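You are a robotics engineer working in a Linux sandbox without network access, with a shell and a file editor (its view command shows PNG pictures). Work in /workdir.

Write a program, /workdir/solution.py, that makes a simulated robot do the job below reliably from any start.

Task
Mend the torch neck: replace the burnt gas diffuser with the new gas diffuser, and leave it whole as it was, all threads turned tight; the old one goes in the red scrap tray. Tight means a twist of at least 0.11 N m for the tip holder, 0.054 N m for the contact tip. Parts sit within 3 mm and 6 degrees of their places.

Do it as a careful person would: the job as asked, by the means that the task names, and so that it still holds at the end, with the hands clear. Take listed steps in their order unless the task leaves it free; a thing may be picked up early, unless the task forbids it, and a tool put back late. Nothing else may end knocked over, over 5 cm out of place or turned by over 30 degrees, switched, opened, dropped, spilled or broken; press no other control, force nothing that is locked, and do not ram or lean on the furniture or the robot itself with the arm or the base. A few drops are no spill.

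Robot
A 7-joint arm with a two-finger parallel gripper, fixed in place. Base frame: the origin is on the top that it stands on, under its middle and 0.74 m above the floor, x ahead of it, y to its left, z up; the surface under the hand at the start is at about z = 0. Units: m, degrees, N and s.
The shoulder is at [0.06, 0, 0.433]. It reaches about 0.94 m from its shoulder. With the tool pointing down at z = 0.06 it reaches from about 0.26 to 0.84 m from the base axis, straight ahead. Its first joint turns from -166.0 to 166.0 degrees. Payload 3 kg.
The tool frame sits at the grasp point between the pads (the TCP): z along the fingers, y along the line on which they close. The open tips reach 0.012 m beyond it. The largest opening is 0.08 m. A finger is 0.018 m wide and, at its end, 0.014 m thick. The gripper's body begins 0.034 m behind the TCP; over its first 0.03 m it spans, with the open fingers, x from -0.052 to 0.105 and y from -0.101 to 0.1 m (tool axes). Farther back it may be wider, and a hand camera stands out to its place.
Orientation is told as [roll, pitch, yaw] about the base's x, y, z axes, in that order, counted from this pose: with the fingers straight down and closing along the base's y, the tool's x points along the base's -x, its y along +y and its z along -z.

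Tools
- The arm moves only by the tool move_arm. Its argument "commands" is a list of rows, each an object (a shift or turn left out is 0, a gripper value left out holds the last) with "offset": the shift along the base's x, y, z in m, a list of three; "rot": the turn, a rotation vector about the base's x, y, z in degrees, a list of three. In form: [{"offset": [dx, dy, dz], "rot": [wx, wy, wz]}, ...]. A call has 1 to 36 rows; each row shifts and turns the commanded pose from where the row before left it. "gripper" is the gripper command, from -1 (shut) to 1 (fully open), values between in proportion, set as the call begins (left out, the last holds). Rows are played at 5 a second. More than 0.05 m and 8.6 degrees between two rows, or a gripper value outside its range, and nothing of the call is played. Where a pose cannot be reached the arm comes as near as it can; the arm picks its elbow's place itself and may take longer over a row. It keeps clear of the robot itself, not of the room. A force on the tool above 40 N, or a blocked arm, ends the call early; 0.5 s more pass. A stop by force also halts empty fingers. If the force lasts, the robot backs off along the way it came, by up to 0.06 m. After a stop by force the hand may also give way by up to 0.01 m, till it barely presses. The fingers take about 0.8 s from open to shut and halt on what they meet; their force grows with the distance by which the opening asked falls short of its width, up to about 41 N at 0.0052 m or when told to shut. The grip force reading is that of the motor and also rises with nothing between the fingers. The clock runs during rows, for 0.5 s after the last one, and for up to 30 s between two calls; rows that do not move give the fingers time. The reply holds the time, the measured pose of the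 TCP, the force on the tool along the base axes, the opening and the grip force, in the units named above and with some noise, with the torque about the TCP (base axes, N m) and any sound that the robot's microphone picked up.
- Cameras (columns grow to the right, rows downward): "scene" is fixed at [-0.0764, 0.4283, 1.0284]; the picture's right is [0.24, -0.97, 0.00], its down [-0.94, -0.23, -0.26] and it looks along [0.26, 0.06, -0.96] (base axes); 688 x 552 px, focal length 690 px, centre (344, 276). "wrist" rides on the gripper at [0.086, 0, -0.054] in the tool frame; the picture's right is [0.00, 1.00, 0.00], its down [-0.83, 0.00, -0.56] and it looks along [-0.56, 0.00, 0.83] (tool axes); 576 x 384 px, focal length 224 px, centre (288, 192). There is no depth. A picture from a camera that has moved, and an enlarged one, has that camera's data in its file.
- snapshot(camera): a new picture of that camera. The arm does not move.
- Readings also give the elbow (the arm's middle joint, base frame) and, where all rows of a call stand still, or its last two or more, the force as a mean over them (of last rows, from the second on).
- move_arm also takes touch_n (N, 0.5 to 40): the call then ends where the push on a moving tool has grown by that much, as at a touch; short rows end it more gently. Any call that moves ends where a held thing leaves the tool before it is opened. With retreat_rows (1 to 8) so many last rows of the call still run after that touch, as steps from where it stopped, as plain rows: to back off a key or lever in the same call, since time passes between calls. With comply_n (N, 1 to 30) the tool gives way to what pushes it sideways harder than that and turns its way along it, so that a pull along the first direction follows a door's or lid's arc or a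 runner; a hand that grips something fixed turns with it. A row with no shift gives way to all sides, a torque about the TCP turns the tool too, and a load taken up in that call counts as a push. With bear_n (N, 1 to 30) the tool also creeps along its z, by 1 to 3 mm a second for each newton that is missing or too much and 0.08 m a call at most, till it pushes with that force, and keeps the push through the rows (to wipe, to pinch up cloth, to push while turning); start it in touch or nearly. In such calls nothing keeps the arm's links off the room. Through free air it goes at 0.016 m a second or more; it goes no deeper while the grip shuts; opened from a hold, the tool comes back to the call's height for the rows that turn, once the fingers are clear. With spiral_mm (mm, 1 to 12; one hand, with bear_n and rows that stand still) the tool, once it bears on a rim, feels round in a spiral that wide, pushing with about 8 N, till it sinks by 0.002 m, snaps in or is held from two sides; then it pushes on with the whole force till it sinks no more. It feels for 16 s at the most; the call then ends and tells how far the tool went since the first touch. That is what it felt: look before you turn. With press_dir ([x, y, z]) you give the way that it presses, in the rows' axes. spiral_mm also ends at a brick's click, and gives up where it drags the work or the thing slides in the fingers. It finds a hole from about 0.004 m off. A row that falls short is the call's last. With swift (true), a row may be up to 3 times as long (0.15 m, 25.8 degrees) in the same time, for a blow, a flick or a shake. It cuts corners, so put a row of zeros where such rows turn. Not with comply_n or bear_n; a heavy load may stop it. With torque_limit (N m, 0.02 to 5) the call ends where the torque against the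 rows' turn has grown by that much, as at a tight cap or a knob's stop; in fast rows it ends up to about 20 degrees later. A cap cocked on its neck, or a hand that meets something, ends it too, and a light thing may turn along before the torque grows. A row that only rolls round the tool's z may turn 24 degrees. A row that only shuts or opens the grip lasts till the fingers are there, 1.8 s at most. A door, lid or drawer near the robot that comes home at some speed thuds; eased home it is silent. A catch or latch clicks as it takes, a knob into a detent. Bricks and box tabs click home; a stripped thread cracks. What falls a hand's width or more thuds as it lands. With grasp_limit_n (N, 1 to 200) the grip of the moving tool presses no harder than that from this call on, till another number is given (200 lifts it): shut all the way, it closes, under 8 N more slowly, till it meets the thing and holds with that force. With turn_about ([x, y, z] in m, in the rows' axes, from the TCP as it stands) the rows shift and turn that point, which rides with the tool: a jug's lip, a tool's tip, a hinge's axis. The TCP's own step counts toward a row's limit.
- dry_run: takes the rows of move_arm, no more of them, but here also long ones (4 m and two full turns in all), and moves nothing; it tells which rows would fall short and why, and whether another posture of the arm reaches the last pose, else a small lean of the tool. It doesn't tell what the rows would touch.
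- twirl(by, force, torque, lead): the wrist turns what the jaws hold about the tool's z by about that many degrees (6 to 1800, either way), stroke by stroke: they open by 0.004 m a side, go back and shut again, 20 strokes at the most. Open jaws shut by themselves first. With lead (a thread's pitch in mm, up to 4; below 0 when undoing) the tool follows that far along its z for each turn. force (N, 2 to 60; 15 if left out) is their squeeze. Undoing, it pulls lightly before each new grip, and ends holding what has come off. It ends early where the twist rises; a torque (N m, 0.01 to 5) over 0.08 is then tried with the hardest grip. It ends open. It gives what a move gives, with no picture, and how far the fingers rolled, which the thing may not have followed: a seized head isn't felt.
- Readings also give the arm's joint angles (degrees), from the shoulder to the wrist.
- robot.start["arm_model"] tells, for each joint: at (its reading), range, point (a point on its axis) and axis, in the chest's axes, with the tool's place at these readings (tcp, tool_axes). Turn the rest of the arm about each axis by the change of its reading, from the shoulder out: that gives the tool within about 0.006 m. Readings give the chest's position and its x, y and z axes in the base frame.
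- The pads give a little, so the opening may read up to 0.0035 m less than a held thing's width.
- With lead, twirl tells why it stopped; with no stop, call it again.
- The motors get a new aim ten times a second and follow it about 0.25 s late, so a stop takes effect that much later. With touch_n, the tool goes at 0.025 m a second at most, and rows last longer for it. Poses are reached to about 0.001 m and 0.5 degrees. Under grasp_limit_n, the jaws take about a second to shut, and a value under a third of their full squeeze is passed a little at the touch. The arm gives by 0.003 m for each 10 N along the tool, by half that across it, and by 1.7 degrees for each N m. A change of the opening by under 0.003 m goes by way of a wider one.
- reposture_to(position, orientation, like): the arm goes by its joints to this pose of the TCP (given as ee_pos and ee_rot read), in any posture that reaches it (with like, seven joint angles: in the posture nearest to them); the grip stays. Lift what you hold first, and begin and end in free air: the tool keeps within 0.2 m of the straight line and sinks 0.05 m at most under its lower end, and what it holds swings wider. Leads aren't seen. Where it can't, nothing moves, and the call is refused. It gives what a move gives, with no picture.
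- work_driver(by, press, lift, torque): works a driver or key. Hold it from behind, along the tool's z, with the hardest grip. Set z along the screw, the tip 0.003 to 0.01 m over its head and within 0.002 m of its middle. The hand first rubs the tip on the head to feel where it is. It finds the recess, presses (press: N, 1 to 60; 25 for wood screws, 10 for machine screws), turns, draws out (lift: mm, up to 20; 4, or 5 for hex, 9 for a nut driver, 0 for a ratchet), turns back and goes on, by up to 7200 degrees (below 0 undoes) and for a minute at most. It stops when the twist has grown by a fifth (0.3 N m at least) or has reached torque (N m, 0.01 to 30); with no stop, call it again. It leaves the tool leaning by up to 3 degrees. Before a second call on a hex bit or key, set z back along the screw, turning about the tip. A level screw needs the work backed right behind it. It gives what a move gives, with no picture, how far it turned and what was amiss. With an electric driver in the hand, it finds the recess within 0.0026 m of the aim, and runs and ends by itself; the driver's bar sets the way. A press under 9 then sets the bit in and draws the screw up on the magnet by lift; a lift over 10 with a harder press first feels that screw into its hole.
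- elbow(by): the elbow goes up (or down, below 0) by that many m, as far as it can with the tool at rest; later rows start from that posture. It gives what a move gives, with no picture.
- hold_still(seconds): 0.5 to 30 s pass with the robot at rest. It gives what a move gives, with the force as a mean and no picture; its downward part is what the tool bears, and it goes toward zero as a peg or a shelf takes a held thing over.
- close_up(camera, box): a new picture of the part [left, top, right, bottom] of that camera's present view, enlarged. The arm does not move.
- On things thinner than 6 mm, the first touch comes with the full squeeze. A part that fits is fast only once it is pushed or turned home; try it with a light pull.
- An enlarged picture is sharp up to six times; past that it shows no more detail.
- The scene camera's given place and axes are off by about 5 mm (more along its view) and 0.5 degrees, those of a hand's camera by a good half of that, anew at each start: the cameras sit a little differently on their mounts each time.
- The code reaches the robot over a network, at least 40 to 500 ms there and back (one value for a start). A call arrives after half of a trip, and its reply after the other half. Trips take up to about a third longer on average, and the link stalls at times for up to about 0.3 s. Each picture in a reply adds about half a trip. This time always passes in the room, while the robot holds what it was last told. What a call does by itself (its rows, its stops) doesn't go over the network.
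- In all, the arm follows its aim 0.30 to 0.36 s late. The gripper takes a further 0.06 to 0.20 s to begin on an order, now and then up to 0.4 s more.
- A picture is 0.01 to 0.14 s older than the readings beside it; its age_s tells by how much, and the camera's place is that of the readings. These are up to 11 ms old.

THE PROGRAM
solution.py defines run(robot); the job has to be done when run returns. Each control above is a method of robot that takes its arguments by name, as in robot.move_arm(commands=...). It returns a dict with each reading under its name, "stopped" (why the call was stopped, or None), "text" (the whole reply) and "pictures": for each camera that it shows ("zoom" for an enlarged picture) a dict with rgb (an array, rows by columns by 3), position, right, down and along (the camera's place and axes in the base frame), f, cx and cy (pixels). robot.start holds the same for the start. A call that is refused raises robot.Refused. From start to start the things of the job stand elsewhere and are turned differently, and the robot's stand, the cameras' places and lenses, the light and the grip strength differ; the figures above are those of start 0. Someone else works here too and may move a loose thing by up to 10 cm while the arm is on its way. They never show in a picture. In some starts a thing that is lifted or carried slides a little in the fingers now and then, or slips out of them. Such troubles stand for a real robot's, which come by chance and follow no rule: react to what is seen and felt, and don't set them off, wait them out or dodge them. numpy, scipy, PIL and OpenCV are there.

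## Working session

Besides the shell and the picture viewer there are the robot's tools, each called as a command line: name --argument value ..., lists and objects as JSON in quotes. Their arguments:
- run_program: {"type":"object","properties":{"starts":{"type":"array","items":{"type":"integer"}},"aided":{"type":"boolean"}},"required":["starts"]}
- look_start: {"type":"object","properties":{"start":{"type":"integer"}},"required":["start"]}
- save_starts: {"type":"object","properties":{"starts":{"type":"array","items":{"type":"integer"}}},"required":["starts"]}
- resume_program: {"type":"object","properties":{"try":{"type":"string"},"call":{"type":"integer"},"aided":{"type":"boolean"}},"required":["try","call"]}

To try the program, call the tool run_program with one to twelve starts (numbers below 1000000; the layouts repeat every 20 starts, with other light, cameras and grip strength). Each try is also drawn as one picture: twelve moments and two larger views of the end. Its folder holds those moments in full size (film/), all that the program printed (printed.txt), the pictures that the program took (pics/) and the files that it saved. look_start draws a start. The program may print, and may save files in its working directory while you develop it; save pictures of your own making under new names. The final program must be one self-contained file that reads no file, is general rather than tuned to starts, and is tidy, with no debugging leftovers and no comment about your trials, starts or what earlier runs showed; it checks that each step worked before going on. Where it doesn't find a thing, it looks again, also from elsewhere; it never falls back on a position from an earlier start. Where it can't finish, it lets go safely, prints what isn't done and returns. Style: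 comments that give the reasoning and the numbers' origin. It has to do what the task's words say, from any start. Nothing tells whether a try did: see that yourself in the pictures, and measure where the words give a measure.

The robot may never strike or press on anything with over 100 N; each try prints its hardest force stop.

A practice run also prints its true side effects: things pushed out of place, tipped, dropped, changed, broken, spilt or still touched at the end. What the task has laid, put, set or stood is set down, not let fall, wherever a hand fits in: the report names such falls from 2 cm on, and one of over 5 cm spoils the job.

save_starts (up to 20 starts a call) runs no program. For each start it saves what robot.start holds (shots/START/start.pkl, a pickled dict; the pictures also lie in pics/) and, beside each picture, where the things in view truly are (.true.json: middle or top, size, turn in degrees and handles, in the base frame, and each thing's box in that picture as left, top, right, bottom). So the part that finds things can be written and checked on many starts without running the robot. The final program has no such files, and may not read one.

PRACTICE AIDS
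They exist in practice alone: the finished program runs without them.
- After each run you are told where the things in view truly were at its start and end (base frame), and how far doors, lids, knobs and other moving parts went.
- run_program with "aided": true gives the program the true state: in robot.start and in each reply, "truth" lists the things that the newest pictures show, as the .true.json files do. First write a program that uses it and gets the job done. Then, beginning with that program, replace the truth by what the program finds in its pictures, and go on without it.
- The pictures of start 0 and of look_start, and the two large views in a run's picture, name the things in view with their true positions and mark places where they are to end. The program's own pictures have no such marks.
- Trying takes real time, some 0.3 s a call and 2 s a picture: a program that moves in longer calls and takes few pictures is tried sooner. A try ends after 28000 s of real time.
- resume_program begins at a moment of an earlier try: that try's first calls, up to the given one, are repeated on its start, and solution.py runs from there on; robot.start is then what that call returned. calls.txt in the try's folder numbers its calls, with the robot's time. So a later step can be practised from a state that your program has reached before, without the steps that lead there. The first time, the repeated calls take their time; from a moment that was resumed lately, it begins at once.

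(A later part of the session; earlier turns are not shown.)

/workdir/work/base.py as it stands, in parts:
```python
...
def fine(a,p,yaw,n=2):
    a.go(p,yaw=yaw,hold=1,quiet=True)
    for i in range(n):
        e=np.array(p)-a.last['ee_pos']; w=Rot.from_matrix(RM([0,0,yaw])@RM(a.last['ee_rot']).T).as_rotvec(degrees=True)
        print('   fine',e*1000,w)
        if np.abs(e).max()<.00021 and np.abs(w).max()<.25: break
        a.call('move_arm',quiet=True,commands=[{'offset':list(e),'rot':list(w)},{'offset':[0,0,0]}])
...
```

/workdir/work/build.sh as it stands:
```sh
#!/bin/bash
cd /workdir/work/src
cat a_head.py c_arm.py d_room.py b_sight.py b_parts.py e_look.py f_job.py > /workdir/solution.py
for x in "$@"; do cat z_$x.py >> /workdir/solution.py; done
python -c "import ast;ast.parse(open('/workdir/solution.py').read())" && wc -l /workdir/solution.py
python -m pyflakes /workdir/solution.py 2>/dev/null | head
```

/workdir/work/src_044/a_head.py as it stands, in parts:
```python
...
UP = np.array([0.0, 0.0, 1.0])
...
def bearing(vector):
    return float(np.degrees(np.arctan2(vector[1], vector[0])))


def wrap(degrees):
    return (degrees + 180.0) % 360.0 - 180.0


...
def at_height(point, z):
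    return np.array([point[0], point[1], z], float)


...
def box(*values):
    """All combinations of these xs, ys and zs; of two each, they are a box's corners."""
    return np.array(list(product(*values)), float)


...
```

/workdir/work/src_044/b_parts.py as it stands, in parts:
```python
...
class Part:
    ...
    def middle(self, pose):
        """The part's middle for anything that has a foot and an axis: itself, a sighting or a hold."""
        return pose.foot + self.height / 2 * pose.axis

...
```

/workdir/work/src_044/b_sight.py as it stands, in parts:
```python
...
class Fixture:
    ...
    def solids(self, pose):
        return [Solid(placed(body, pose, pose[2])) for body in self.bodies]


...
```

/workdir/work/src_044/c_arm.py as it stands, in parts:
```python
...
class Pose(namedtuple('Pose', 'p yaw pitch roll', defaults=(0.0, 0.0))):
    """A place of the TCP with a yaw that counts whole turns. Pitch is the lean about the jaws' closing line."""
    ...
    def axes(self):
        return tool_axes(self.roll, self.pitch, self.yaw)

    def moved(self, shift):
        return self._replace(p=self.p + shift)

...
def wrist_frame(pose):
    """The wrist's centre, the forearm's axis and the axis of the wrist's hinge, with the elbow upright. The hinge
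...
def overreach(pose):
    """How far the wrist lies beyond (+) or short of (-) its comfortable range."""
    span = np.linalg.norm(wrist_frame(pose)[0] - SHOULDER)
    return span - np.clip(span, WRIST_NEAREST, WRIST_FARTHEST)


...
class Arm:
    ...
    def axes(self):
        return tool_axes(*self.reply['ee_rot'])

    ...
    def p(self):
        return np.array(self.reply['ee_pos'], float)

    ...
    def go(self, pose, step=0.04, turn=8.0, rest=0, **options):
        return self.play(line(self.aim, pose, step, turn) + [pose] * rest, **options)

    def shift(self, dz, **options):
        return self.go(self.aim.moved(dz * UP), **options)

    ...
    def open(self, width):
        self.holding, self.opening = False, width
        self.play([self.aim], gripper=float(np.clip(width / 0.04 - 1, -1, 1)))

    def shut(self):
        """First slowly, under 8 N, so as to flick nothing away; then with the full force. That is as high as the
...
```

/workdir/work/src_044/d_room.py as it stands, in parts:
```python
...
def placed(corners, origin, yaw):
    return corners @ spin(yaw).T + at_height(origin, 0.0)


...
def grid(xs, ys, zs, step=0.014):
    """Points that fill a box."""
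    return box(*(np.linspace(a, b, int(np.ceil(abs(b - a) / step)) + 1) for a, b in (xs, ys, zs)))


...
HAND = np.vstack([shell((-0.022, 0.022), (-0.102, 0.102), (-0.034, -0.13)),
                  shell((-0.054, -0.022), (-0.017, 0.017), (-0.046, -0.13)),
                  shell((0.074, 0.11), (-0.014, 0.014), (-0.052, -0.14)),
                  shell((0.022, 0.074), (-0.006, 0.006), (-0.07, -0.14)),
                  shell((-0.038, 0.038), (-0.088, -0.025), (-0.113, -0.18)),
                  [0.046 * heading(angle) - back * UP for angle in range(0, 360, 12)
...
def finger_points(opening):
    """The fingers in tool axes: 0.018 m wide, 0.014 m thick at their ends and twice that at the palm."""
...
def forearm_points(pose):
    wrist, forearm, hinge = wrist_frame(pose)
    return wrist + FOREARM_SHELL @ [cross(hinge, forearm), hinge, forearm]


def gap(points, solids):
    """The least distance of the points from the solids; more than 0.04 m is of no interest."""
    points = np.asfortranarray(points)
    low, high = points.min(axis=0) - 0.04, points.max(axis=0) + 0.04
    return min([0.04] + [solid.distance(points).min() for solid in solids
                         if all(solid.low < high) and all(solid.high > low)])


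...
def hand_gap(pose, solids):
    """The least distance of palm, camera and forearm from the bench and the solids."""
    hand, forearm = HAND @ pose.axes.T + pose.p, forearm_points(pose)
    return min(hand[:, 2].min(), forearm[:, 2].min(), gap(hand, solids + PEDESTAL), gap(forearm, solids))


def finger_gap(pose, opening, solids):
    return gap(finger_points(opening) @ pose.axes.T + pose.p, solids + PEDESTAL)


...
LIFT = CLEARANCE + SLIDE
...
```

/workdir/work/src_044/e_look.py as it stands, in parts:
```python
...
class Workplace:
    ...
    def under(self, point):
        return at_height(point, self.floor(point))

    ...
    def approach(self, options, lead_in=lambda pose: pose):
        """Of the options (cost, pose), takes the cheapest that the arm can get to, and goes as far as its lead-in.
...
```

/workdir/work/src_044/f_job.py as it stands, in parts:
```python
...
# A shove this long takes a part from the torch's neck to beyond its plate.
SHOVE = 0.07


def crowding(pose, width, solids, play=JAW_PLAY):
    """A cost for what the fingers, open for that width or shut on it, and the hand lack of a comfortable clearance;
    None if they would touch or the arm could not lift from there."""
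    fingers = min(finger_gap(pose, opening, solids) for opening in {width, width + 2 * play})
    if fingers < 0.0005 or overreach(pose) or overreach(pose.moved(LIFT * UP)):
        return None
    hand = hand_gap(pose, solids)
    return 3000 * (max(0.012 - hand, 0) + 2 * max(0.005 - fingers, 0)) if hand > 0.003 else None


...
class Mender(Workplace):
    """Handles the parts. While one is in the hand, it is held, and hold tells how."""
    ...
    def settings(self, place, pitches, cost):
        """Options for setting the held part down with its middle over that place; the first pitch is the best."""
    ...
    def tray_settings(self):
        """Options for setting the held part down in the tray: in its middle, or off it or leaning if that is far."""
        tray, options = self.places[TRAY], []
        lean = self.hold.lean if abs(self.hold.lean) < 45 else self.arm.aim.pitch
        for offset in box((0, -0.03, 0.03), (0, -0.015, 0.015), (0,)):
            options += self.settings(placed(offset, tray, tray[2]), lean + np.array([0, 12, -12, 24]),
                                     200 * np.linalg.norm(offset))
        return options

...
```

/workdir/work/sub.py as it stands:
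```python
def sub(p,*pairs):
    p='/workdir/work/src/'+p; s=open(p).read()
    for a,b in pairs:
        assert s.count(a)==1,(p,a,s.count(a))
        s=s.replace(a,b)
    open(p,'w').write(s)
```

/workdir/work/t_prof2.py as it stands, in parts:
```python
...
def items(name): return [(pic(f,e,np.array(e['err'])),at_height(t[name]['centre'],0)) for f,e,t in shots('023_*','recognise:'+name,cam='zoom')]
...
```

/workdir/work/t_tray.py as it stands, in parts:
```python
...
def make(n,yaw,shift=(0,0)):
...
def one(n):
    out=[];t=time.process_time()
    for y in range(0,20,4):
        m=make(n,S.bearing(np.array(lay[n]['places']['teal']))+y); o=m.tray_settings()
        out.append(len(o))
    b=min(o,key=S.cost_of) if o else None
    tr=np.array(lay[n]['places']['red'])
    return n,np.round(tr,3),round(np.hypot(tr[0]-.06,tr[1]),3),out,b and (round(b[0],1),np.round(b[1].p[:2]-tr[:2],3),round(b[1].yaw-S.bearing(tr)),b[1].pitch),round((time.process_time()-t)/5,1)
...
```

```bash
cd /workdir; cat > work/t_tray2.py <<'E'
import sys; sys.path.insert(0,'work')
from t_tray import *
from itertools import product
for n in (8,14):
  m=make(n,90); tray=m.places[S.TRAY]; solids=m.solids(); part=m.burnt
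  print(n,{f.colour:np.round(p,3).tolist() for f,p in m.places.items()},{p.name:p.foot.round(3).tolist() for p in m.parts if p.known})
  lowest=np.vstack([m.load,S.finger_points(part.width)])
  for off in ((0,0),(0.015,0),(0.03,0),(.04,0)):
    place=S.placed(np.array([*off,0.]),tray,tray[2]); print(' off',off,place.round(3))
    for rel in (0,20,-20,180,160,195):
      row=[]
      for a in range(0,49,4):
        pitch=a if rel>90 else -a
        pose=S.Pose(m.under(place),S.bearing(place-S.SHOULDER)+rel,pitch)
        pose=pose.moved(-S.at_height(pose.axes@part.middle(m.hold),(lowest@pose.axes[2]).min())+.001*S.UP)
        span=np.linalg.norm(S.wrist_frame(pose)[0]-S.SHOULDER)
        fg=min(S.finger_gap(pose,o,solids) for o in (.018,.03)); hand=S.HAND@pose.axes.T+pose.p
        hg=min(hand[:,2].min(),S.gap(hand,solids)); ag=S.gap(S.forearm_points(pose),solids)
        row.append(f'{a}:{span*1000:.0f}/{fg*1000:.0f}/{hg*1000:.0f}/{ag*1000:.0f}')
      print('   ',rel,' '.join(row[:10]))
E
python work/t_tray2.py
```

```text
8 {'teal': [0.089, 0.551, 90.352], 'red': [-0.008, 0.811, 286.325], 'tan': [0.092, 0.319, 90.095], 'white': [0.27, 0.532, 252.207]} {'nozzle': [-0.071, 0.591, 0.0], 'tip holder': [-0.153, 0.45, 0.0], 'spatter ring': [0.209, 0.611, 0.0], 'new diffuser': [-0.002, 0.457, 0.0]}
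 off (0, 0) [-0.008  0.811  0.   ]
    0 0:754/10/24/40 4:742/9/22/40 8:730/9/21/40 12:720/8/20/40 16:711/8/18/40 20:702/7/16/25 24:696/6/14/14 28:690/5/12/4 32:686/3/8/-8 36:684/2/-0/-8
    20 0:754/10/24/40 4:743/9/18/40 8:732/9/16/40 12:722/8/14/40 16:713/8/12/40 20:706/7/11/32 24:700/6/9/28 28:695/5/6/28 32:690/3/3/26 36:686/3/-0/19
    -20 0:754/10/24/40 4:743/9/22/40 8:732/9/21/40 12:722/8/20/40 16:713/8/17/33 20:706/7/13/18 24:700/6/9/-1 28:695/5/10/-10 32:690/3/8/-10 36:686/2/-0/-6
    180 0:754/10/24/40 4:742/9/22/40 8:730/9/21/40 12:720/8/20/40 16:711/8/18/40 20:702/7/16/25 24:696/6/12/14 28:690/5/7/4 32:686/3/4/-8 36:684/2/2/-8
    160 0:754/9/23/40 4:743/9/22/40 8:732/9/21/40 12:722/8/20/40 16:713/8/18/33 20:706/7/16/18 24:700/6/12/-1 28:695/5/7/-10 32:690/3/3/-10 36:686/2/-2/-6
    195 0:754/10/24/40 4:742/9/22/40 8:731/9/21/40 12:721/8/20/40 16:712/8/18/40 20:704/7/16/32 24:698/6/12/28 28:693/5/7/24 32:688/5/7/16 36:685/5/2/6
 off (0.015, 0) [-0.003  0.796  0.   ]
    0 0:740/10/24/40 4:728/9/22/40 8:716/9/21/40 12:706/8/20/40 16:697/8/18/32 20:689/7/16/17 24:682/6/14/5 28:677/5/12/-6 32:673/3/8/-7 36:670/2/-0/-6
    20 0:740/9/23/40 4:729/9/18/40 8:718/9/12/40 12:708/8/11/40 16:699/8/9/39 20:692/7/7/25 24:686/6/5/30 28:682/5/2/26 32:677/3/-0/21 36:673/3/-3/12
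    -20 0:740/10/24/40 4:729/9/22/40 8:718/9/21/40 12:708/8/20/37 16:699/8/18/23 20:692/7/16/7 24:686/6/14/-6 28:682/5/12/-10 32:677/3/8/-8 36:673/2/-0/-9
    180 0:740/10/24/40 4:728/9/22/40 8:716/9/21/40 12:706/8/20/40 16:697/8/18/32 20:689/7/16/17 24:682/6/14/5 28:677/5/11/-6 32:673/3/9/-7 36:670/2/7/-6
    160 0:740/10/24/40 4:729/9/22/40 8:718/9/21/40 12:708/8/20/37 16:699/8/18/23 20:692/7/16/7 24:686/6/12/-6 28:682/5/7/-10 32:677/3/5/-8 36:673/2/2/-9
    195 0:740/10/24/40 4:728/9/22/40 8:717/9/21/40 12:707/8/20/40 16:698/8/18/40 20:691/7/16/24 24:685/6/14/24 28:680/5/12/17 32:675/5/9/8 36:675/5/7/13
 off (0.03, 0) [0.001 0.782 0.   ]
    0 0:726/9/23/40 4:714/9/22/40 8:702/9/21/40 12:692/8/20/33 16:683/8/18/23 20:675/7/16/8 24:668/6/14/-5 28:663/5/12/-6 32:660/3/8/-6 36:657/2/-0/-6
    20 0:726/10/24/40 4:714/9/18/40 8:704/9/11/40 12:694/8/7/40 16:686/8/6/32 20:679/7/4/26 24:673/6/3/26 28:668/5/0/20 32:663/3/-2/15 36:664/2/-5/20
    -20 0:726/7/24/40 4:714/6/22/40 8:704/5/21/40 12:694/5/20/27 16:686/4/18/14 20:679/3/16/-6 24:673/3/14/-6 28:668/2/12/-6 32:663/2/8/-6 36:664/1/-0/-10
    180 0:726/10/24/40 4:714/9/22/40 8:702/9/21/40 12:692/8/20/33 16:683/8/18/23 20:675/7/16/8 24:668/6/14/-5 28:663/5/12/-6 32:660/3/9/-6 36:657/2/7/-6
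    160 0:726/7/24/40 4:714/6/22/40 8:704/5/21/40 12:694/5/20/27 16:686/4/18/14 20:679/3/16/-6 24:673/3/14/-6 28:668/2/11/-6 32:663/2/9/-6 36:664/1/7/-10
    195 0:726/10/24/40 4:714/9/22/40 8:703/9/21/40 12:693/8/20/40 16:685/8/18/32 20:677/7/16/23 24:671/6/14/17 28:666/5/12/10 32:661/5/9/1 36:674/4/7/4
 off (0.04, 0) [0.004 0.772 0.   ]
    0 0:717/5/24/40 4:704/4/22/40 8:693/3/21/40 12:683/2/20/26 16:674/2/18/15 20:666/1/16/5 24:659/0/14/-2 28:654/-1/12/-2 32:651/-1/8/-7 36:649/-2/-0/-7
    20 0:717/7/24/40 4:705/6/18/40 8:695/5/11/40 12:685/4/5/37 16:677/3/4/25 20:670/3/2/23 24:665/2/0/18 28:659/1/-2/14 32:654/1/-4/8 36:665/0/-6/11
    -20 0:717/-2/24/40 4:705/-2/22/40 8:695/-2/19/37 12:685/-2/16/21 16:677/-2/13/4 20:670/-2/11/-3 24:665/-2/8/-4 28:659/-2/6/-5 32:654/-2/4/-10 36:665/-2/-0/0
    180 0:717/5/24/40 4:704/4/22/40 8:693/3/21/40 12:683/2/20/26 16:674/2/18/15 20:666/1/16/5 24:659/0/14/-2 28:654/-1/12/-2 32:651/-1/9/-7 36:649/-2/7/-7
    160 0:717/-2/23/40 4:705/-2/22/40 8:695/-2/19/37 12:685/-2/16/21 16:677/-2/13/4 20:670/-2/11/-3 24:665/-2/8/-4 28:659/-2/6/-5 32:654/-2/4/-10 36:665/-2/2/0
    195 0:717/10/24/40 4:705/9/22/40 8:694/8/21/40 12:684/7/20/36 16:675/6/18/26 20:668/5/16/18 24:663/4/14/14 28:657/4/12/5 32:657/3/12/15 36:679/2/12/6
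14 {'teal': [0.189, 0.549, 89.549], 'red': [0.198, 0.798, 290.742], 'tan': [0.19, 0.317, 88.569], 'white': [0.346, 0.567, 274.392]} {'nozzle': [0.028, 0.548, 0.0], 'tip holder': [0.089, 0.41, 0.0], 'spatter ring': [-0.071, 0.429, 0.0], 'new diffuser': [0.286, 0.355, 0.0]}
 off (0, 0) [0.198 0.798 0.   ]
    0 0:751/10/24/40 4:738/9/18/40 8:727/9/11/40 12:716/8/3/40 16:707/8/-5/35 20:699/7/-13/25 24:692/6/-17/17 28:687/5/-18/9 32:683/3/-18/-1 36:680/2/-18/-0
    20 0:751/10/24/40 4:739/9/18/40 8:728/9/11/40 12:718/8/3/39 16:710/8/-3/34 20:702/7/-4/20 24:696/6/-4/10 28:691/5/-5/2 32:687/3/-5/-0 36:683/2/-5/-4
    -20 0:751/11/24/40 4:739/10/19/40 8:728/9/13/40 12:718/8/11/40 16:710/8/12/40 20:702/7/11/36 24:696/6/11/24 28:691/5/8/16 32:687/3/0/8 36:683/2/-0/2
    180 0:751/10/24/40 4:738/9/22/40 8:727/9/21/40 12:716/8/20/40 16:707/8/18/35 20:699/7/16/25 24:692/6/12/17 28:687/5/7/9 32:683/3/3/-1 36:680/2/-2/-0
    160 0:751/11/24/40 4:739/10/22/40 8:728/9/21/40 12:718/8/20/40 16:710/8/18/40 20:702/7/16/36 24:696/6/12/24 28:691/5/7/16 32:687/3/3/8 36:683/2/-1/2
    195 0:751/9/23/40 4:739/9/22/40 8:727/9/21/40 12:717/8/20/39 16:708/8/18/33 20:701/7/16/19 24:694/6/12/10 28:689/5/7/-1 32:685/3/3/-2 36:681/2/2/-1
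 off (0.015, 0) [0.204 0.784 0.   ]
    0 0:738/10/24/40 4:726/9/18/40 8:714/9/11/40 12:704/8/3/40 16:695/8/-5/31 20:687/7/-13/18 24:680/6/-17/10 28:675/5/-18/1 32:671/3/-17/-2 36:669/2/-14/-5
    20 0:738/10/24/40 4:727/9/18/40 8:716/9/11/40 12:706/8/3/36 16:698/8/-0/27 20:690/7/-2/15 24:685/6/-3/3 28:680/5/-3/1 32:675/3/-3/-3 36:675/2/-4/5
    -20 0:738/10/24/40 4:727/9/18/40 8:716/9/12/40 12:706/8/8/40 16:698/8/4/35 20:690/7/3/29 24:685/6/3/18 28:680/5/4/11 32:675/3/0/4 36:675/2/-4/-2
    180 0:738/9/23/40 4:726/9/22/40 8:714/9/21/40 12:704/8/20/40 16:695/8/17/31 20:687/7/14/18 24:680/6/11/10 28:675/5/6/1 32:671/3/3/-2 36:669/2/1/-5
    160 0:738/9/23/40 4:727/9/22/40 8:716/9/21/40 12:706/8/20/40 16:698/8/18/35 20:690/7/16/29 24:685/6/12/18 28:680/5/7/11 32:675/3/4/4 36:675/2/2/-2
    195 0:738/10/24/40 4:726/9/22/40 8:715/9/21/40 12:705/8/20/37 16:696/8/17/27 20:689/7/15/17 24:683/6/11/4 28:678/5/6/-1 32:673/3/4/-2 36:674/2/2/5
 off (0.03, 0) [0.209 0.77  0.   ]
    0 0:726/7/23/40 4:714/6/16/40 8:702/5/11/40 12:692/5/3/35 16:683/4/-5/24 20:675/3/-10/12 24:668/3/-15/2 28:663/2/-17/-1 32:659/2/-18/-4 36:657/1/-18/-6
    20 0:726/10/23/40 4:714/9/16/40 8:704/9/11/40 12:694/8/5/32 16:686/8/3/25 20:679/7/1/12 24:673/6/-1/0 28:668/5/-1/-2 32:663/3/-1/-5 36:664/2/-4/-2
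    -20 0:726/2/24/40 4:714/1/18/40 8:704/0/11/40 12:694/-0/6/39 16:686/-1/3/28 20:679/-1/-1/22 24:673/-2/-2/12 28:668/-2/-1/5 32:663/-2/-0/-1 36:664/-2/-4/-4
    180 0:726/7/20/40 4:714/6/16/40 8:702/5/13/40 12:692/5/9/35 16:683/4/5/24 20:675/3/4/12 24:668/3/2/2 28:663/2/-1/-1 32:659/2/-5/-4 36:657/1/-6/-6
    160 0:726/2/19/40 4:714/1/16/40 8:704/0/13/40 12:694/-0/10/39 16:686/-1/8/28 20:679/-1/6/22 24:673/-2/4/12 28:668/-2/-1/5 32:663/-2/-3/-1 36:664/-2/-5/-4
    195 0:726/10/20/40 4:714/9/16/40 8:703/9/13/40 12:693/8/9/32 16:684/8/6/23 20:677/7/4/10 24:671/6/2/-0 28:666/5/-1/-0 32:661/3/-6/-4 36:674/2/-7/21
 off (0.04, 0) [0.213 0.76  0.   ]
    0 0:718/-2/24/40 4:705/-2/16/40 8:694/-2/9/40 12:684/-2/1/29 16:675/-2/-3/19 20:667/-2/-8/11 24:660/-2/-12/-1 28:655/-2/-15/-4 32:652/-2/-18/-3 36:650/-2/-19/-3
    20 0:718/5/23/40 4:706/4/16/40 8:696/3/9/40 12:686/2/1/28 16:678/2/-0/16 20:671/1/-0/8 24:665/0/-0/1 28:660/-1/-0/-2 32:655/-1/-0/-4 36:665/-2/-4/12
    -20 0:718/-2/23/40 4:706/-2/16/40 8:696/-2/11/40 12:686/-2/6/36 16:678/-2/1/26 20:671/-2/-2/14 24:665/-2/-5/6 28:660/-2/-4/-1 32:655/-2/-3/-0 36:665/-2/-4/-7
    180 0:718/-2/20/40 4:705/-2/16/40 8:694/-2/13/40 12:684/-2/9/29 16:675/-2/5/19 20:667/-2/1/11 24:660/-2/-4/-1 28:655/-2/-7/-4 32:652/-2/-8/-3 36:650/-2/-12/-3
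    160 0:718/-2/20/40 4:706/-2/16/40 8:696/-2/13/40 12:686/-2/9/36 16:678/-2/5/26 20:671/-2/1/14 24:665/-2/-4/6 28:660/-2/-7/-1 32:655/-2/-8/-0 36:665/-2/-12/-7
    195 0:718/3/19/40 4:706/2/16/40 8:695/1/13/40 12:685/0/9/27 16:677/-1/5/17 20:669/-1/1/8 24:664/-2/-4/-2 28:658/-2/-8/-2 32:657/-2/-8/-2 36:678/-2/-8/25
```

```bash
cd /workdir/work; cat sub.py; python - <<'E'
from sub import sub
sub('f_job.py',
("""SHOVE = 0.07

""","""SHOVE = 0.07
# The arm's stated reach is 0.02 m more than its comfortable one. Down at the bench, most of that may be used.
STRETCH = 0.015

"""),
('''    """A cost for what the fingers, open for that width or shut on it, and the hand lack of a comfortable clearance;
    None if they would touch or the arm could not lift from there."""
    fingers = min(finger_gap(pose, opening, solids) for opening in {width, width + 2 * play})
    if fingers < 0.0005 or overreach(pose) or overreach(pose.moved(LIFT * UP)):
        return None
    hand = hand_gap(pose, solids)
    return 3000 * (max(0.012 - hand, 0) + 2 * max(0.005 - fingers, 0)) if hand > 0.003 else None
''','''    """A cost for the arm's stretch, and for what the hand and the fingers, open for that width or shut on it, lack
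    of a comfortable clearance; None if they would touch or the arm could not get there and lift from there."""
    stretch = overreach(pose)
    fingers = min(finger_gap(pose, opening, solids) for opening in {width, width + 2 * play})
    if fingers < 0.0005 or not 0 <= stretch < STRETCH or overreach(pose.moved(LIFT * UP)):
        return None
    hand = hand_gap(pose, solids)
    return 500 * stretch + 3000 * (max(0.012 - hand, 0) + 2 * max(0.005 - fingers, 0)) if hand > 0.003 else None
'''),
('''        """Options for setting the held part down in the tray: in its middle, or off it or leaning if that is far."""
''','''        """Options for setting the held part down in the tray: in its middle, or off it or leaning if that is far.
        A lean gains reach but lowers the forearm onto the torch, so the steps have to be fine."""
'''),
('''        for offset in box((0, -0.03, 0.03), (0, -0.015, 0.015), (0,)):
            options += self.settings(placed(offset, tray, tray[2]), lean + np.array([0, 12, -12, 24]),
                                     200 * np.linalg.norm(offset))
''','''        pitches = lean + np.array(sorted(range(-24, 25, 6), key=abs))
        for offset in grid((-0.03, 0.03), (-0.015, 0.015), (0, 0), 0.015):
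            options += self.settings(placed(offset, tray, tray[2]), pitches, 500 * np.linalg.norm(offset))
'''))
E
./build.sh; cd ..; python work/t_tray.py; cat work/src/z_probe.py
```

```text
def sub(p,*pairs):
    p='/workdir/work/src/'+p; s=open(p).read()
    for a,b in pairs:
        assert s.count(a)==1,(p,a,s.count(a))
        s=s.replace(a,b)
    open(p,'w').write(s)
1735 /workdir/solution.py
0 [ 0.076  0.714 72.754] 0.714 [666, 673, 717, 795, 737] (np.float64(0.4), array([0., 0.]), 23, np.float64(0.0)) 0.9
1 [  0.161   0.72  105.42 ] 0.727 [710, 713, 800, 857, 776] (np.float64(0.0), array([0., 0.]), 3, np.float64(0.0)) 0.9
2 [ 0.381  0.279 38.719] 0.425 [736, 778, 922, 899, 748] (np.float64(0.8), array([0., 0.]), 39, np.float64(0.0)) 1.0
3 [  0.25    0.681 125.152] 0.707 [778, 867, 979, 858, 782] (np.float64(0.0), array([0., 0.]), 13, np.float64(0.0)) 0.9
4 [ 0.141  0.627 84.   ] 0.632 [678, 720, 858, 827, 704] (np.float64(1.2), array([0., 0.]), -57, np.float64(0.0)) 1.0
5 [ 0.152  0.563 60.71 ] 0.571 [679, 687, 735, 791, 716] (np.float64(0.8), array([0., 0.]), 40, np.float64(0.0)) 1.0
6 [2.26000e-01 6.63000e-01 2.69297e+02] 0.683 [848, 799, 870, 990, 1003] (np.float64(0.0), array([0., 0.]), 9, np.float64(0.0)) 0.9
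7 [  0.197   0.761 107.374] 0.773 [261, 265, 266, 332, 316] (np.float64(6.0), array([-0.   , -0.001]), 5, np.float64(-12.0)) 0.7
8 [-8.00000e-03  8.11000e-01  2.86325e+02] 0.813 [25, 29, 28, 21, 22] (np.float64(14.8), array([ 0.   , -0.003]), 6, np.float64(-24.0)) 0.5
9 [ 0.753 -0.219 10.227] 0.727 [722, 883, 894, 741, 697] (np.float64(0.0), array([0., 0.]), 6, np.float64(0.0)) 0.9
10 [  0.241   0.283 166.416] 0.336 [667, 693, 793, 780, 697] (np.float64(0.8), array([0., 0.]), -48, np.float64(0.0)) 0.9
11 [ 0.17   0.694 99.599] 0.703 [961, 953, 810, 789, 813] (np.float64(0.0), array([0., 0.]), 7, np.float64(0.0)) 1.0
12 [ 0.177  0.664 84.289] 0.674 [768, 776, 817, 961, 849] (np.float64(0.0), array([0., 0.]), 3, np.float64(0.0)) 1.0
13 [ 0.804  0.309 22.871] 0.806 [56, 56, 60, 67, 65] (np.float64(12.4), array([-0.003, -0.001]), -4, np.float64(-24.0)) 0.7
14 [1.98000e-01 7.98000e-01 2.90742e+02] 0.81 [44, 32, 36, 41, 38] (np.float64(16.9), array([-0.   , -0.003]), 191, np.float64(24.0)) 0.6
15 [ 0.154  0.783 67.912] 0.789 [90, 110, 107, 85, 89] (np.float64(9.4), array([-0.001, -0.002]), -12, np.float64(-18.0)) 0.7
16 [ 0.664  0.464 22.469] 0.762 [355, 396, 426, 360, 343] (np.float64(3.0), array([-0.001, -0.   ]), 7, np.float64(-6.0)) 0.8
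17 [  0.286   0.678 128.955] 0.715 [991, 871, 800, 801, 884] (np.float64(0.0), array([0., 0.]), 8, np.float64(0.0)) 0.9
18 [8.14000e-01 2.27000e-01 3.23984e+02] 0.787 [146, 150, 155, 168, 166] (np.float64(9.0), array([-0.002, -0.001]), 21, np.float64(-18.0)) 0.7
19 [  0.606   0.537 232.776] 0.766 [323, 381, 395, 330, 317] (np.float64(3.5), array([-0.   , -0.001]), 10, np.float64(-6.0)) 0.8


_screw=Mender.screw
def screw_(self,*a,**k):
    r=_screw(self,*a,**k); self.last_yaw=self.arm.aim.yaw; return r
Mender.screw=screw_
def measure(self):
    arm=self.arm; robot=self.robot
    def truth():
        T={t['name']:t['yaw'] for t in robot.snapshot(camera='wrist')['truth'] if 'yaw' in t}
        return T.get('tip holder',np.nan),T.get('contact tip',np.nan)
    def sweep(name,n,step):
        out=[]
        for i in range(n):
            arm.go(arm.aim._replace(yaw=arm.aim.yaw+step),turn=2); t=arm.reply['ft_torque'][2]; y=arm.reply['ee_rot'][2]
            h,c=truth(); out.append(f"{wrap(y-y0):.0f}:h{wrap(h-h0):.0f},t{wrap(c-h):.0f}:{t*100:.0f}")
        print(name,' '.join(out))
    y0=yaw=self.last_yaw
    arm.open(.03)
    self.approach([(0,Pose(at_height(self.torch,.22),yaw))])
    h0,c=truth(); print('start',h0,c)
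    arm.go(Pose(at_height(self.torch,.151),yaw),step=.005,rest=1); arm.shut(); print('w',arm.width,truth())
    for i in range(2): sweep('holder off',9,4); sweep('holder on',9,-4)
    arm.open(.03); arm.shift(.05)
    return True
_steps=Mender.steps
Mender.steps=lambda self:_steps(self)[:-1]+[('measure',partial(measure,self))]
```

```bash
cd /workdir/work; cp src/z_probe.py src/z_probe_old.py; cat > src/z_probe.py <<'E'


_screw=Mender.screw
def screw_(self,*a,**k):
    r=_screw(self,*a,**k); self.last_yaw=self.arm.aim.yaw; return r
Mender.screw=screw_
def measure(self):
    arm=self.arm; robot=self.robot
    def truth():
        T={t['name']:t['yaw'] for t in robot.snapshot(camera='wrist')['truth'] if 'yaw' in t}
        return T.get('tip holder',np.nan),T.get('contact tip',np.nan)
    def torque(n=10): return np.mean([robot.hold_still(seconds=.5)['ft_torque'][2] for _ in range(n)])
    def sweep(name,n,step,zero):
        out=[]; h0,c0=truth(); y0=arm.aim.yaw
        for i in range(n):
            arm.go(arm.aim._replace(yaw=arm.aim.yaw+step),turn=2); t0=arm.reply['ft_torque'][2]-zero; t=torque(5)-zero
            h,c=truth(); out.append(f"{arm.aim.yaw-y0:.0f}:h{wrap(h-h0):.0f},t{wrap(c-h-c0+h0):.0f}:{t0*100:.0f}/{t*100:.1f}")
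        print(name,' '.join(out))
    yaw=self.last_yaw
    arm.open(.03)
    self.approach([(0,Pose(at_height(self.torch,.22),yaw))])
    print('start',truth())
    if int(robot.start['ee_pos'][0]*1e4)%2:
        arm.go(Pose(at_height(self.torch,.151),yaw),step=.005,rest=1); z=torque(); arm.shut(); print('w',arm.width,truth(),round(z,3))
        sweep('holder on',7,-2,z)
    else:
        arm.go(Pose(at_height(self.torch,.167),yaw),step=.005,rest=1); z=torque(); arm.shut(); print('w',arm.width,truth(),round(z,3))
        sweep('tip off',7,2,z)
        arm.open(.03)
        arm.go(Pose(at_height(self.torch,.167),yaw))
        arm.go(Pose(at_height(self.torch,.151),yaw),step=.005,rest=1); z=torque(); arm.shut(); print('w',arm.width,truth(),round(z,3))
        sweep('holder off',7,2,z)
    arm.open(.03); arm.shift(.05)
    return True
_steps=Mender.steps
Mender.steps=lambda self:_steps(self)[:-1]+[('measure',partial(measure,self))]
E
./build.sh dev probe
```

```text
1874 /workdir/solution.py
```

run_program --starts '[54,48,53,55,34,28]' --aided true

```text
start 54: the program ran to its end; ended at 733 s after 400 calls; force stops 1, the hardest at 40 N; side effects: none; picture: runs/046_start54/film.png
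truly, at the start (base frame, m): new gas diffuser middle [0.287, 0.358, 0.008], turned -121.0 degrees; contact tip middle [0.19, 0.55, 0.161], turned -90.0 degrees; gas nozzle middle [0.19, 0.55, 0.133], turned -90.0 degrees; red scrap tray top [0.196, 0.803, 0.004], turned -69.0 degrees
truly, at the end (base frame, m): new gas diffuser middle [0.19, 0.55, 0.108], turned -120.0 degrees; spatter ring middle [0.19, 0.549, 0.121], turned -88.0 degrees; tip holder middle [0.19, 0.55, 0.138], turned 153.0 degrees; contact tip middle [0.19, 0.55, 0.161], turned 163.0 degrees; gas nozzle middle [0.03, 0.549, 0.049], turned -90.0 degrees; burnt gas diffuser middle [0.199, 0.806, 0.012], turned -69.0 degrees; red scrap tray top [0.196, 0.803, 0.004], turned -69.0 degrees; leaflet middle [0.44, 0.578, 0.133], turned -85.0 degrees
start (144.0, 144.0)
w 0.0111 (144.0, 144.0) -0.016
tip off 2:h0,t2:-5/-0.8 4:h0,t3:-8/-0.6 6:h1,t4:-8/1.0 8:h1,t6:-4/-0.8 10:h1,t8:-7/-0.4 12:h2,t9:-1/1.4 14:h2,t10:-2/0.6
w 0.016 (146.0, 156.0) -0.005
holder off 2:h0,t1:-10/1.1 4:h1,t0:-12/-1.5 6:h1,t1:-10/-1.1 8:h2,t0:-18/-0.1 10:h3,t0:-18/-1.5 12:h5,t0:-12/-0.1 14:h7,t0:-8/1.9
The torch is mended and the burnt diffuser is scrapped.

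start 48: the program ran to its end; ended at 619 s after 324 calls; force stops 0; side effects: none; picture: runs/046_start48/film.png
truly, at the start (base frame, m): new gas diffuser middle [0.0, 0.455, 0.008], turned 132.0 degrees; contact tip middle [0.09, 0.55, 0.161], turned -90.0 degrees; gas nozzle middle [0.09, 0.55, 0.133], turned -90.0 degrees; red scrap tray top [-0.007, 0.809, 0.004], turned -73.0 degrees
truly, at the end (base frame, m): new gas diffuser middle [0.09, 0.55, 0.108], turned 131.0 degrees; spatter ring middle [0.09, 0.55, 0.121], turned -134.0 degrees; tip holder middle [0.09, 0.55, 0.138], turned 148.0 degrees; contact tip middle [0.09, 0.55, 0.161], turned 148.0 degrees; gas nozzle middle [-0.07, 0.591, 0.049], turned -90.0 degrees; burnt gas diffuser middle [-0.007, 0.81, 0.012], turned -9.0 degrees; red scrap tray top [-0.007, 0.809, 0.004], turned -73.0 degrees; leaflet middle [0.361, 0.5, 0.133], turned -108.0 degrees
start (151.0, 151.0)
w 0.0162 (151.0, 151.0) 0.004
holder on -2:h-1,t0:16/2.6 -4:h-1,t0:20/6.0 -6:h-2,t0:19/5.2 -8:h-2,t0:12/6.6 -10:h-3,t0:16/4.2 -12:h-3,t0:11/4.0 -14:h-3,t0:16/-0.8
The torch is mended and the burnt diffuser is scrapped.

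start 53: the program ran to its end; ended at 514 s after 329 calls; force stops 0; side effects: none; picture: runs/046_start53/film.png
truly, at the start (base frame, m): new gas diffuser middle [0.321, 0.309, 0.008], turned 162.0 degrees; contact tip middle [0.55, 0.21, 0.161], turned 180.0 degrees; gas nozzle middle [0.55, 0.21, 0.133], turned 180.0 degrees; red scrap tray top [0.809, 0.308, 0.004], turned -159.0 degrees
truly, at the end (base frame, m): new gas diffuser middle [0.55, 0.21, 0.108], turned 160.0 degrees; spatter ring middle [0.55, 0.21, 0.121], turned 35.0 degrees; tip holder middle [0.55, 0.21, 0.138], turned 141.0 degrees; contact tip middle [0.55, 0.21, 0.161], turned 141.0 degrees; gas nozzle middle [0.551, 0.369, 0.049], turned -180.0 degrees; burnt gas diffuser middle [0.807, 0.309, 0.012], turned 120.0 degrees; red scrap tray top [0.809, 0.308, 0.004], turned -159.0 degrees
start (144.0, 144.0)
w 0.017 (144.0, 144.0) -0.006
holder on -2:h-1,t0:23/7.8 -4:h-1,t0:17/7.0 -6:h-2,t0:17/7.6 -8:h-2,t0:16/6.6 -10:h-3,t0:18/6.8 -12:h-3,t0:14/6.4 -14:h-3,t0:12/2.4
The torch is mended and the burnt diffuser is scrapped.

start 55: the program ran to its end; ended at 612 s after 414 calls; force stops 1, the hardest at 40 N; side effects: none; picture: runs/046_start55/film.png
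truly, at the start (base frame, m): new gas diffuser middle [0.27, 0.17, 0.008], turned -29.0 degrees; contact tip middle [0.19, 0.55, 0.161], turned -90.0 degrees; gas nozzle middle [0.19, 0.55, 0.133], turned -90.0 degrees; red scrap tray top [0.152, 0.786, 0.004], turned -113.0 degrees
truly, at the end (base frame, m): new gas diffuser middle [0.19, 0.55, 0.108], turned -28.0 degrees; spatter ring middle [0.19, 0.55, 0.121], turned -88.0 degrees; tip holder middle [0.19, 0.55, 0.138], turned 133.0 degrees; contact tip middle [0.19, 0.55, 0.161], turned 145.0 degrees; gas nozzle middle [0.03, 0.55, 0.049], turned -90.0 degrees; burnt gas diffuser middle [0.156, 0.789, 0.012], turned -70.0 degrees; red scrap tray top [0.152, 0.786, 0.004], turned -113.0 degrees
Trying again: the spatter ring is not where it was.
start (123.0, 123.0)
w 0.011 (123.0, 123.0) -0.003
tip off 2:h0,t2:-7/-3.3 4:h1,t3:-2/-2.5 6:h1,t5:-10/-3.9 8:h2,t7:-9/-3.3 10:h2,t9:-8/-2.5 12:h3,t10:-10/-3.1 14:h3,t12:-7/-3.7
w 0.0163 (126.0, 138.0) 0.008
holder off 2:h0,t0:-7/6.2 4:h0,t0:-10/2.0 6:h1,t0:-8/-2.4 8:h1,t0:-18/-3.2 10:h3,t0:-14/-4.0 12:h5,t0:-8/-0.8 14:h7,t0:-8/-1.0
The torch is mended and the burnt diffuser is scrapped.

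start 34: the program ran to its end; ended at 691 s after 405 calls; force stops 0; side effects: none; picture: runs/046_start34/film.png
truly, at the start (base frame, m): new gas diffuser middle [0.287, 0.358, 0.008], turned -121.0 degrees; contact tip middle [0.19, 0.55, 0.161], turned -90.0 degrees; gas nozzle middle [0.19, 0.55, 0.133], turned -90.0 degrees; red scrap tray top [0.196, 0.803, 0.004], turned -69.0 degrees
truly, at the end (base frame, m): new gas diffuser middle [0.19, 0.551, 0.108], turned -120.0 degrees; spatter ring middle [0.19, 0.55, 0.121], turned -66.0 degrees; tip holder middle [0.19, 0.55, 0.138], turned 12.0 degrees; contact tip middle [0.19, 0.55, 0.161], turned 23.0 degrees; gas nozzle middle [0.03, 0.55, 0.049], turned -90.0 degrees; burnt gas diffuser middle [0.198, 0.81, 0.012], turned -69.0 degrees; red scrap tray top [0.196, 0.803, 0.004], turned -69.0 degrees; leaflet middle [0.44, 0.578, 0.133], turned -85.0 degrees
start (1.0, 1.0)
w 0.0109 (1.0, 1.0) 0.005
tip off 2:h0,t2:-6/-3.3 4:h1,t3:-6/-2.1 6:h1,t5:-6/-2.3 8:h1,t6:-11/-2.3 10:h1,t8:-3/0.1 12:h2,t8:-11/-0.5 14:h2,t10:-6/-0.5
w 0.0157 (3.0, 13.0) 0.008
holder off 2:h0,t1:-20/-4.6 4:h1,t1:-16/-4.8 6:h2,t0:-13/-0.2 8:h4,t0:-3/-1.4 10:h5,t1:-8/-1.8 12:h7,t1:-7/-2.2 14:h9,t0:-7/-0.2
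The torch is mended and the burnt diffuser is scrapped.

start 28: the program ran to its end; ended at 645 s after 389 calls; force stops 0; side effects: none; picture: runs/046_start28/film.png
truly, at the start (base frame, m): new gas diffuser middle [0.0, 0.455, 0.008], turned 132.0 degrees; contact tip middle [0.09, 0.55, 0.161], turned -90.0 degrees; gas nozzle middle [0.09, 0.55, 0.133], turned -90.0 degrees; red scrap tray top [-0.007, 0.809, 0.004], turned -73.0 degrees
truly, at the end (base frame, m): new gas diffuser middle [0.09, 0.55, 0.108], turned 134.0 degrees; spatter ring middle [0.09, 0.55, 0.121], turned -128.0 degrees; tip holder middle [0.09, 0.55, 0.138], turned -106.0 degrees; contact tip middle [0.09, 0.55, 0.161], turned -95.0 degrees; gas nozzle middle [-0.069, 0.591, 0.049], turned -90.0 degrees; burnt gas diffuser middle [-0.005, 0.811, 0.012], turned 165.0 degrees; red scrap tray top [-0.007, 0.809, 0.004], turned -73.0 degrees; leaflet middle [0.361, 0.5, 0.133], turned -108.0 degrees
start (-122.0, -122.0)
w 0.011 (-122.0, -122.0) 0.006
tip off 2:h0,t2:-11/-3.0 4:h1,t3:-9/-2.2 6:h1,t4:-12/-3.4 8:h2,t5:-10/-2.0 10:h2,t7:-7/-1.0 12:h2,t9:-3/-1.2 14:h2,t11:-7/-1.8
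w 0.0162 (-120.0, -109.0) 0.002
holder off 2:h2,t0:-14/-3.2 4:h4,t0:-10/-1.8 6:h6,t0:-8/-1.2 8:h8,t0:-5/-0.2 10:h10,t0:-8/-0.6 12:h12,t0:-7/-0.4 14:h14,t0:1/-0.8
The torch is mended and the burnt diffuser is scrapped.
```

```bash
cd /workdir/work; cp -r src src_046; ./build.sh dev
```

```text
1838 /workdir/solution.py
```

run_program --starts '[100,101,102,103,104,105,106,107,108,109,110,111]' --aided true

```text
start 100: the program ran to its end; ended at 634 s after 312 calls; force stops 0; side effects: none; picture: runs/047_start100/film.png
truly, at the start (base frame, m): new gas diffuser middle [0.211, 0.432, 0.022], turned -36.0 degrees; contact tip middle [0.19, 0.55, 0.161], turned -90.0 degrees; gas nozzle middle [0.19, 0.55, 0.133], turned -90.0 degrees; red scrap tray top [0.075, 0.715, 0.004], turned -106.0 degrees
truly, at the end (base frame, m): contact tip middle [0.19, 0.55, 0.161], turned 123.0 degrees; gas nozzle middle [0.19, 0.551, 0.133], turned -71.0 degrees; burnt gas diffuser middle [0.077, 0.717, 0.012], turned -147.0 degrees; red scrap tray top [0.075, 0.715, 0.004], turned -106.0 degrees
Trying again: it slipped out of the fingers.
The torch is mended and the burnt diffuser is scrapped.

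start 101: the program ran to its end; ended at 570 s after 302 calls; force stops 0; side effects: none; picture: runs/047_start101/film.png
truly, at the start (base frame, m): new gas diffuser middle [0.34, 0.217, 0.008], turned -54.0 degrees; contact tip middle [0.24, 0.5, 0.161], turned -90.0 degrees; gas nozzle middle [0.24, 0.5, 0.133], turned -90.0 degrees; red scrap tray top [0.162, 0.722, 0.004], turned -75.0 degrees
truly, at the end (base frame, m): contact tip middle [0.24, 0.5, 0.161], turned -46.0 degrees; gas nozzle middle [0.24, 0.501, 0.133], turned -90.0 degrees; burnt gas diffuser middle [0.163, 0.723, 0.012], turned -70.0 degrees; red scrap tray top [0.162, 0.722, 0.004], turned -75.0 degrees
The torch is mended and the burnt diffuser is scrapped.

start 102: the program ran to its end; ended at 605 s after 300 calls; force stops 0; side effects: none; picture: runs/047_start102/film.png
truly, at the start (base frame, m): new gas diffuser middle [0.817, 0.187, 0.022], turned -7.0 degrees; contact tip middle [0.55, 0.19, 0.161], turned 0.0 degrees; gas nozzle middle [0.55, 0.19, 0.133], turned 0.0 degrees; red scrap tray top [0.38, 0.278, 0.004], turned 39.0 degrees
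truly, at the end (base frame, m): contact tip middle [0.55, 0.19, 0.161], turned -139.0 degrees; gas nozzle middle [0.55, 0.191, 0.133], turned -3.0 degrees; burnt gas diffuser middle [0.381, 0.278, 0.012], turned -7.0 degrees; red scrap tray top [0.38, 0.278, 0.004], turned 39.0 degrees
The torch is mended and the burnt diffuser is scrapped.

start 103: the program ran to its end; ended at 636 s after 347 calls; force stops 0; side effects: none; picture: runs/047_start103/film.png
truly, at the start (base frame, m): new gas diffuser middle [0.26, 0.357, 0.008], turned -111.0 degrees; contact tip middle [0.19, 0.45, 0.161], turned -90.0 degrees; gas nozzle middle [0.19, 0.45, 0.133], turned -90.0 degrees; red scrap tray top [0.249, 0.681, 0.004], turned -55.0 degrees
truly, at the end (base frame, m): contact tip middle [0.19, 0.45, 0.161], turned 154.0 degrees; gas nozzle middle [0.19, 0.45, 0.133], turned -132.0 degrees; burnt gas diffuser middle [0.248, 0.684, 0.012], turned -64.0 degrees; red scrap tray top [0.249, 0.681, 0.004], turned -55.0 degrees
Trying again: the nozzle has slid in the fingers.
Trying again: it slipped out of the fingers.
The torch is mended and the burnt diffuser is scrapped.

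start 104: the program ran to its end; ended at 560 s after 321 calls; force stops 1, the hardest at 40 N; side effects: none; picture: runs/047_start104/film.png
truly, at the start (base frame, m): new gas diffuser middle [0.184, 0.366, 0.008], turned -53.0 degrees; contact tip middle [0.24, 0.5, 0.161], turned -90.0 degrees; gas nozzle middle [0.24, 0.5, 0.133], turned -90.0 degrees; red scrap tray top [0.137, 0.629, 0.004], turned -97.0 degrees
truly, at the end (base frame, m): contact tip middle [0.24, 0.5, 0.161], turned 139.0 degrees; gas nozzle middle [0.24, 0.501, 0.133], turned -132.0 degrees; burnt gas diffuser middle [0.14, 0.631, 0.012], turned -113.0 degrees; red scrap tray top [0.137, 0.629, 0.004], turned -97.0 degrees
Trying again: the nozzle has slid in the fingers.
Trying again: the nozzle has slid in the fingers.
Trying again: the nozzle has slid in the fingers.
Trying again: the nozzle has slid in the fingers.
The torch is mended and the burnt diffuser is scrapped.

start 105: the program ran to its end; ended at 547 s after 284 calls; force stops 1, the hardest at 40 N; side effects: none; picture: runs/047_start105/film.png
truly, at the start (base frame, m): new gas diffuser middle [0.347, 0.147, 0.008], turned -20.0 degrees; gas nozzle middle [0.24, 0.4, 0.133], turned -90.0 degrees; red scrap tray top [0.15, 0.565, 0.004], turned -119.0 degrees; scrap tray middle [0.15, 0.565, 0.015], turned -119.0 degrees
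truly, at the end (base frame, m): contact tip middle [0.24, 0.4, 0.161], turned 159.0 degrees; gas nozzle middle [0.24, 0.4, 0.133], turned -90.0 degrees; burnt gas diffuser middle [0.152, 0.568, 0.012], turned -108.0 degrees; red scrap tray top [0.15, 0.565, 0.004], turned -119.0 degrees; leaflet middle [0.448, 0.533, 0.133], turned -94.0 degrees
The torch is mended and the burnt diffuser is scrapped.

start 106: the program ran to its end; ended at 588 s after 283 calls; force stops 0; side effects: none; picture: runs/047_start106/film.png
truly, at the start (base frame, m): new gas diffuser middle [0.098, 0.32, 0.008], turned 176.0 degrees; gas nozzle middle [0.19, 0.4, 0.133], turned -90.0 degrees; red scrap tray top [0.226, 0.663, 0.004], turned -91.0 degrees
truly, at the end (base frame, m): contact tip middle [0.19, 0.4, 0.161], turned 138.0 degrees; gas nozzle middle [0.189, 0.4, 0.133], turned -90.0 degrees; burnt gas diffuser middle [0.226, 0.666, 0.012], turned -93.0 degrees; red scrap tray top [0.226, 0.663, 0.004], turned -91.0 degrees; leaflet middle [0.409, 0.531, 0.133], turned -96.0 degrees
The torch is mended and the burnt diffuser is scrapped.

start 107: the program ran to its end; ended at 565 s after 316 calls; force stops 1, the hardest at 40 N; side effects: none; picture: runs/047_start107/film.png
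truly, at the start (base frame, m): new gas diffuser middle [0.311, 0.308, 0.008], turned -133.0 degrees; gas nozzle middle [0.24, 0.5, 0.133], turned -90.0 degrees; red scrap tray top [0.198, 0.765, 0.004], turned -73.0 degrees
truly, at the end (base frame, m): contact tip middle [0.24, 0.5, 0.161], turned -10.0 degrees; gas nozzle middle [0.24, 0.5, 0.133], turned -90.0 degrees; burnt gas diffuser middle [0.196, 0.768, 0.012], turned -89.0 degrees; red scrap tray top [0.198, 0.765, 0.004], turned -73.0 degrees; leaflet middle [0.459, 0.561, 0.133], turned -96.0 degrees
Trying again: the spatter ring is not where it was.
The torch is mended and the burnt diffuser is scrapped.

start 108: the program ran to its end; ended at 649 s after 298 calls; force stops 1, the hardest at 40 N; side effects: none; picture: runs/047_start108/film.png
truly, at the start (base frame, m): new gas diffuser middle [0.0, 0.455, 0.008], turned 132.0 degrees; contact tip middle [0.09, 0.55, 0.161], turned -90.0 degrees; gas nozzle middle [0.09, 0.55, 0.133], turned -90.0 degrees; red scrap tray top [-0.007, 0.809, 0.004], turned -73.0 degrees
truly, at the end (base frame, m): contact tip middle [0.09, 0.55, 0.161], turned 150.0 degrees; gas nozzle middle [0.09, 0.551, 0.133], turned -92.0 degrees; burnt gas diffuser middle [-0.009, 0.814, 0.012], turned -9.0 degrees; red scrap tray top [-0.007, 0.809, 0.004], turned -73.0 degrees; leaflet middle [0.361, 0.5, 0.133], turned -108.0 degrees
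Trying again: the jaws did not get the spatter ring.
The torch is mended and the burnt diffuser is scrapped.

start 109: the program ran to its end; ended at 615 s after 294 calls; force stops 0; side effects: none; picture: runs/047_start109/film.png
truly, at the start (base frame, m): new gas diffuser middle [0.103, -0.236, 0.008], turned -95.0 degrees; contact tip middle [0.5, -0.24, 0.161], turned 180.0 degrees; gas nozzle middle [0.5, -0.24, 0.133], turned 180.0 degrees; red scrap tray top [0.755, -0.219, 0.004], turned -170.0 degrees
truly, at the end (base frame, m): contact tip middle [0.5, -0.24, 0.161], turned 134.0 degrees; gas nozzle middle [0.5, -0.241, 0.133], turned -180.0 degrees; burnt gas diffuser middle [0.755, -0.219, 0.012], turned 177.0 degrees; red scrap tray top [0.755, -0.219, 0.004], turned -170.0 degrees
Trying again: the spatter ring is not where it was.
The torch is mended and the burnt diffuser is scrapped.

start 110: the program ran to its end; ended at 627 s after 302 calls; force stops 0; side effects: none; picture: runs/047_start110/film.png
truly, at the start (base frame, m): new gas diffuser middle [0.804, 0.232, 0.022], turned -51.0 degrees; contact tip middle [0.5, 0.24, 0.161], turned 0.0 degrees; gas nozzle middle [0.5, 0.24, 0.133], turned 0.0 degrees; red scrap tray top [0.24, 0.282, 0.004], turned -13.0 degrees; leaflet middle [0.567, 0.482, 0.133], turned -7.0 degrees
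truly, at the end (base frame, m): contact tip middle [0.5, 0.24, 0.161], turned -166.0 degrees; gas nozzle middle [0.5, 0.24, 0.133], turned 1.0 degrees; burnt gas diffuser middle [0.241, 0.282, 0.012], turned -2.0 degrees; red scrap tray top [0.24, 0.282, 0.004], turned -13.0 degrees; leaflet middle [0.567, 0.482, 0.133], turned -7.0 degrees
The torch is mended and the burnt diffuser is scrapped.

start 111: the program ran to its end; ended at 599 s after 285 calls; force stops 0; side effects: none; picture: runs/047_start111/film.png
truly, at the start (base frame, m): new gas diffuser middle [0.204, 0.309, 0.022], turned 162.0 degrees; contact tip middle [0.19, 0.45, 0.161], turned -90.0 degrees; gas nozzle middle [0.19, 0.45, 0.133], turned -90.0 degrees; red scrap tray top [0.17, 0.692, 0.004], turned -81.0 degrees; leaflet middle [0.461, 0.557, 0.133], turned -97.0 degrees
truly, at the end (base frame, m): contact tip middle [0.19, 0.45, 0.161], turned 138.0 degrees; gas nozzle middle [0.19, 0.45, 0.133], turned -91.0 degrees; burnt gas diffuser middle [0.171, 0.692, 0.012], turned -73.0 degrees; red scrap tray top [0.17, 0.692, 0.004], turned -81.0 degrees
The torch is mended and the burnt diffuser is scrapped.
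```

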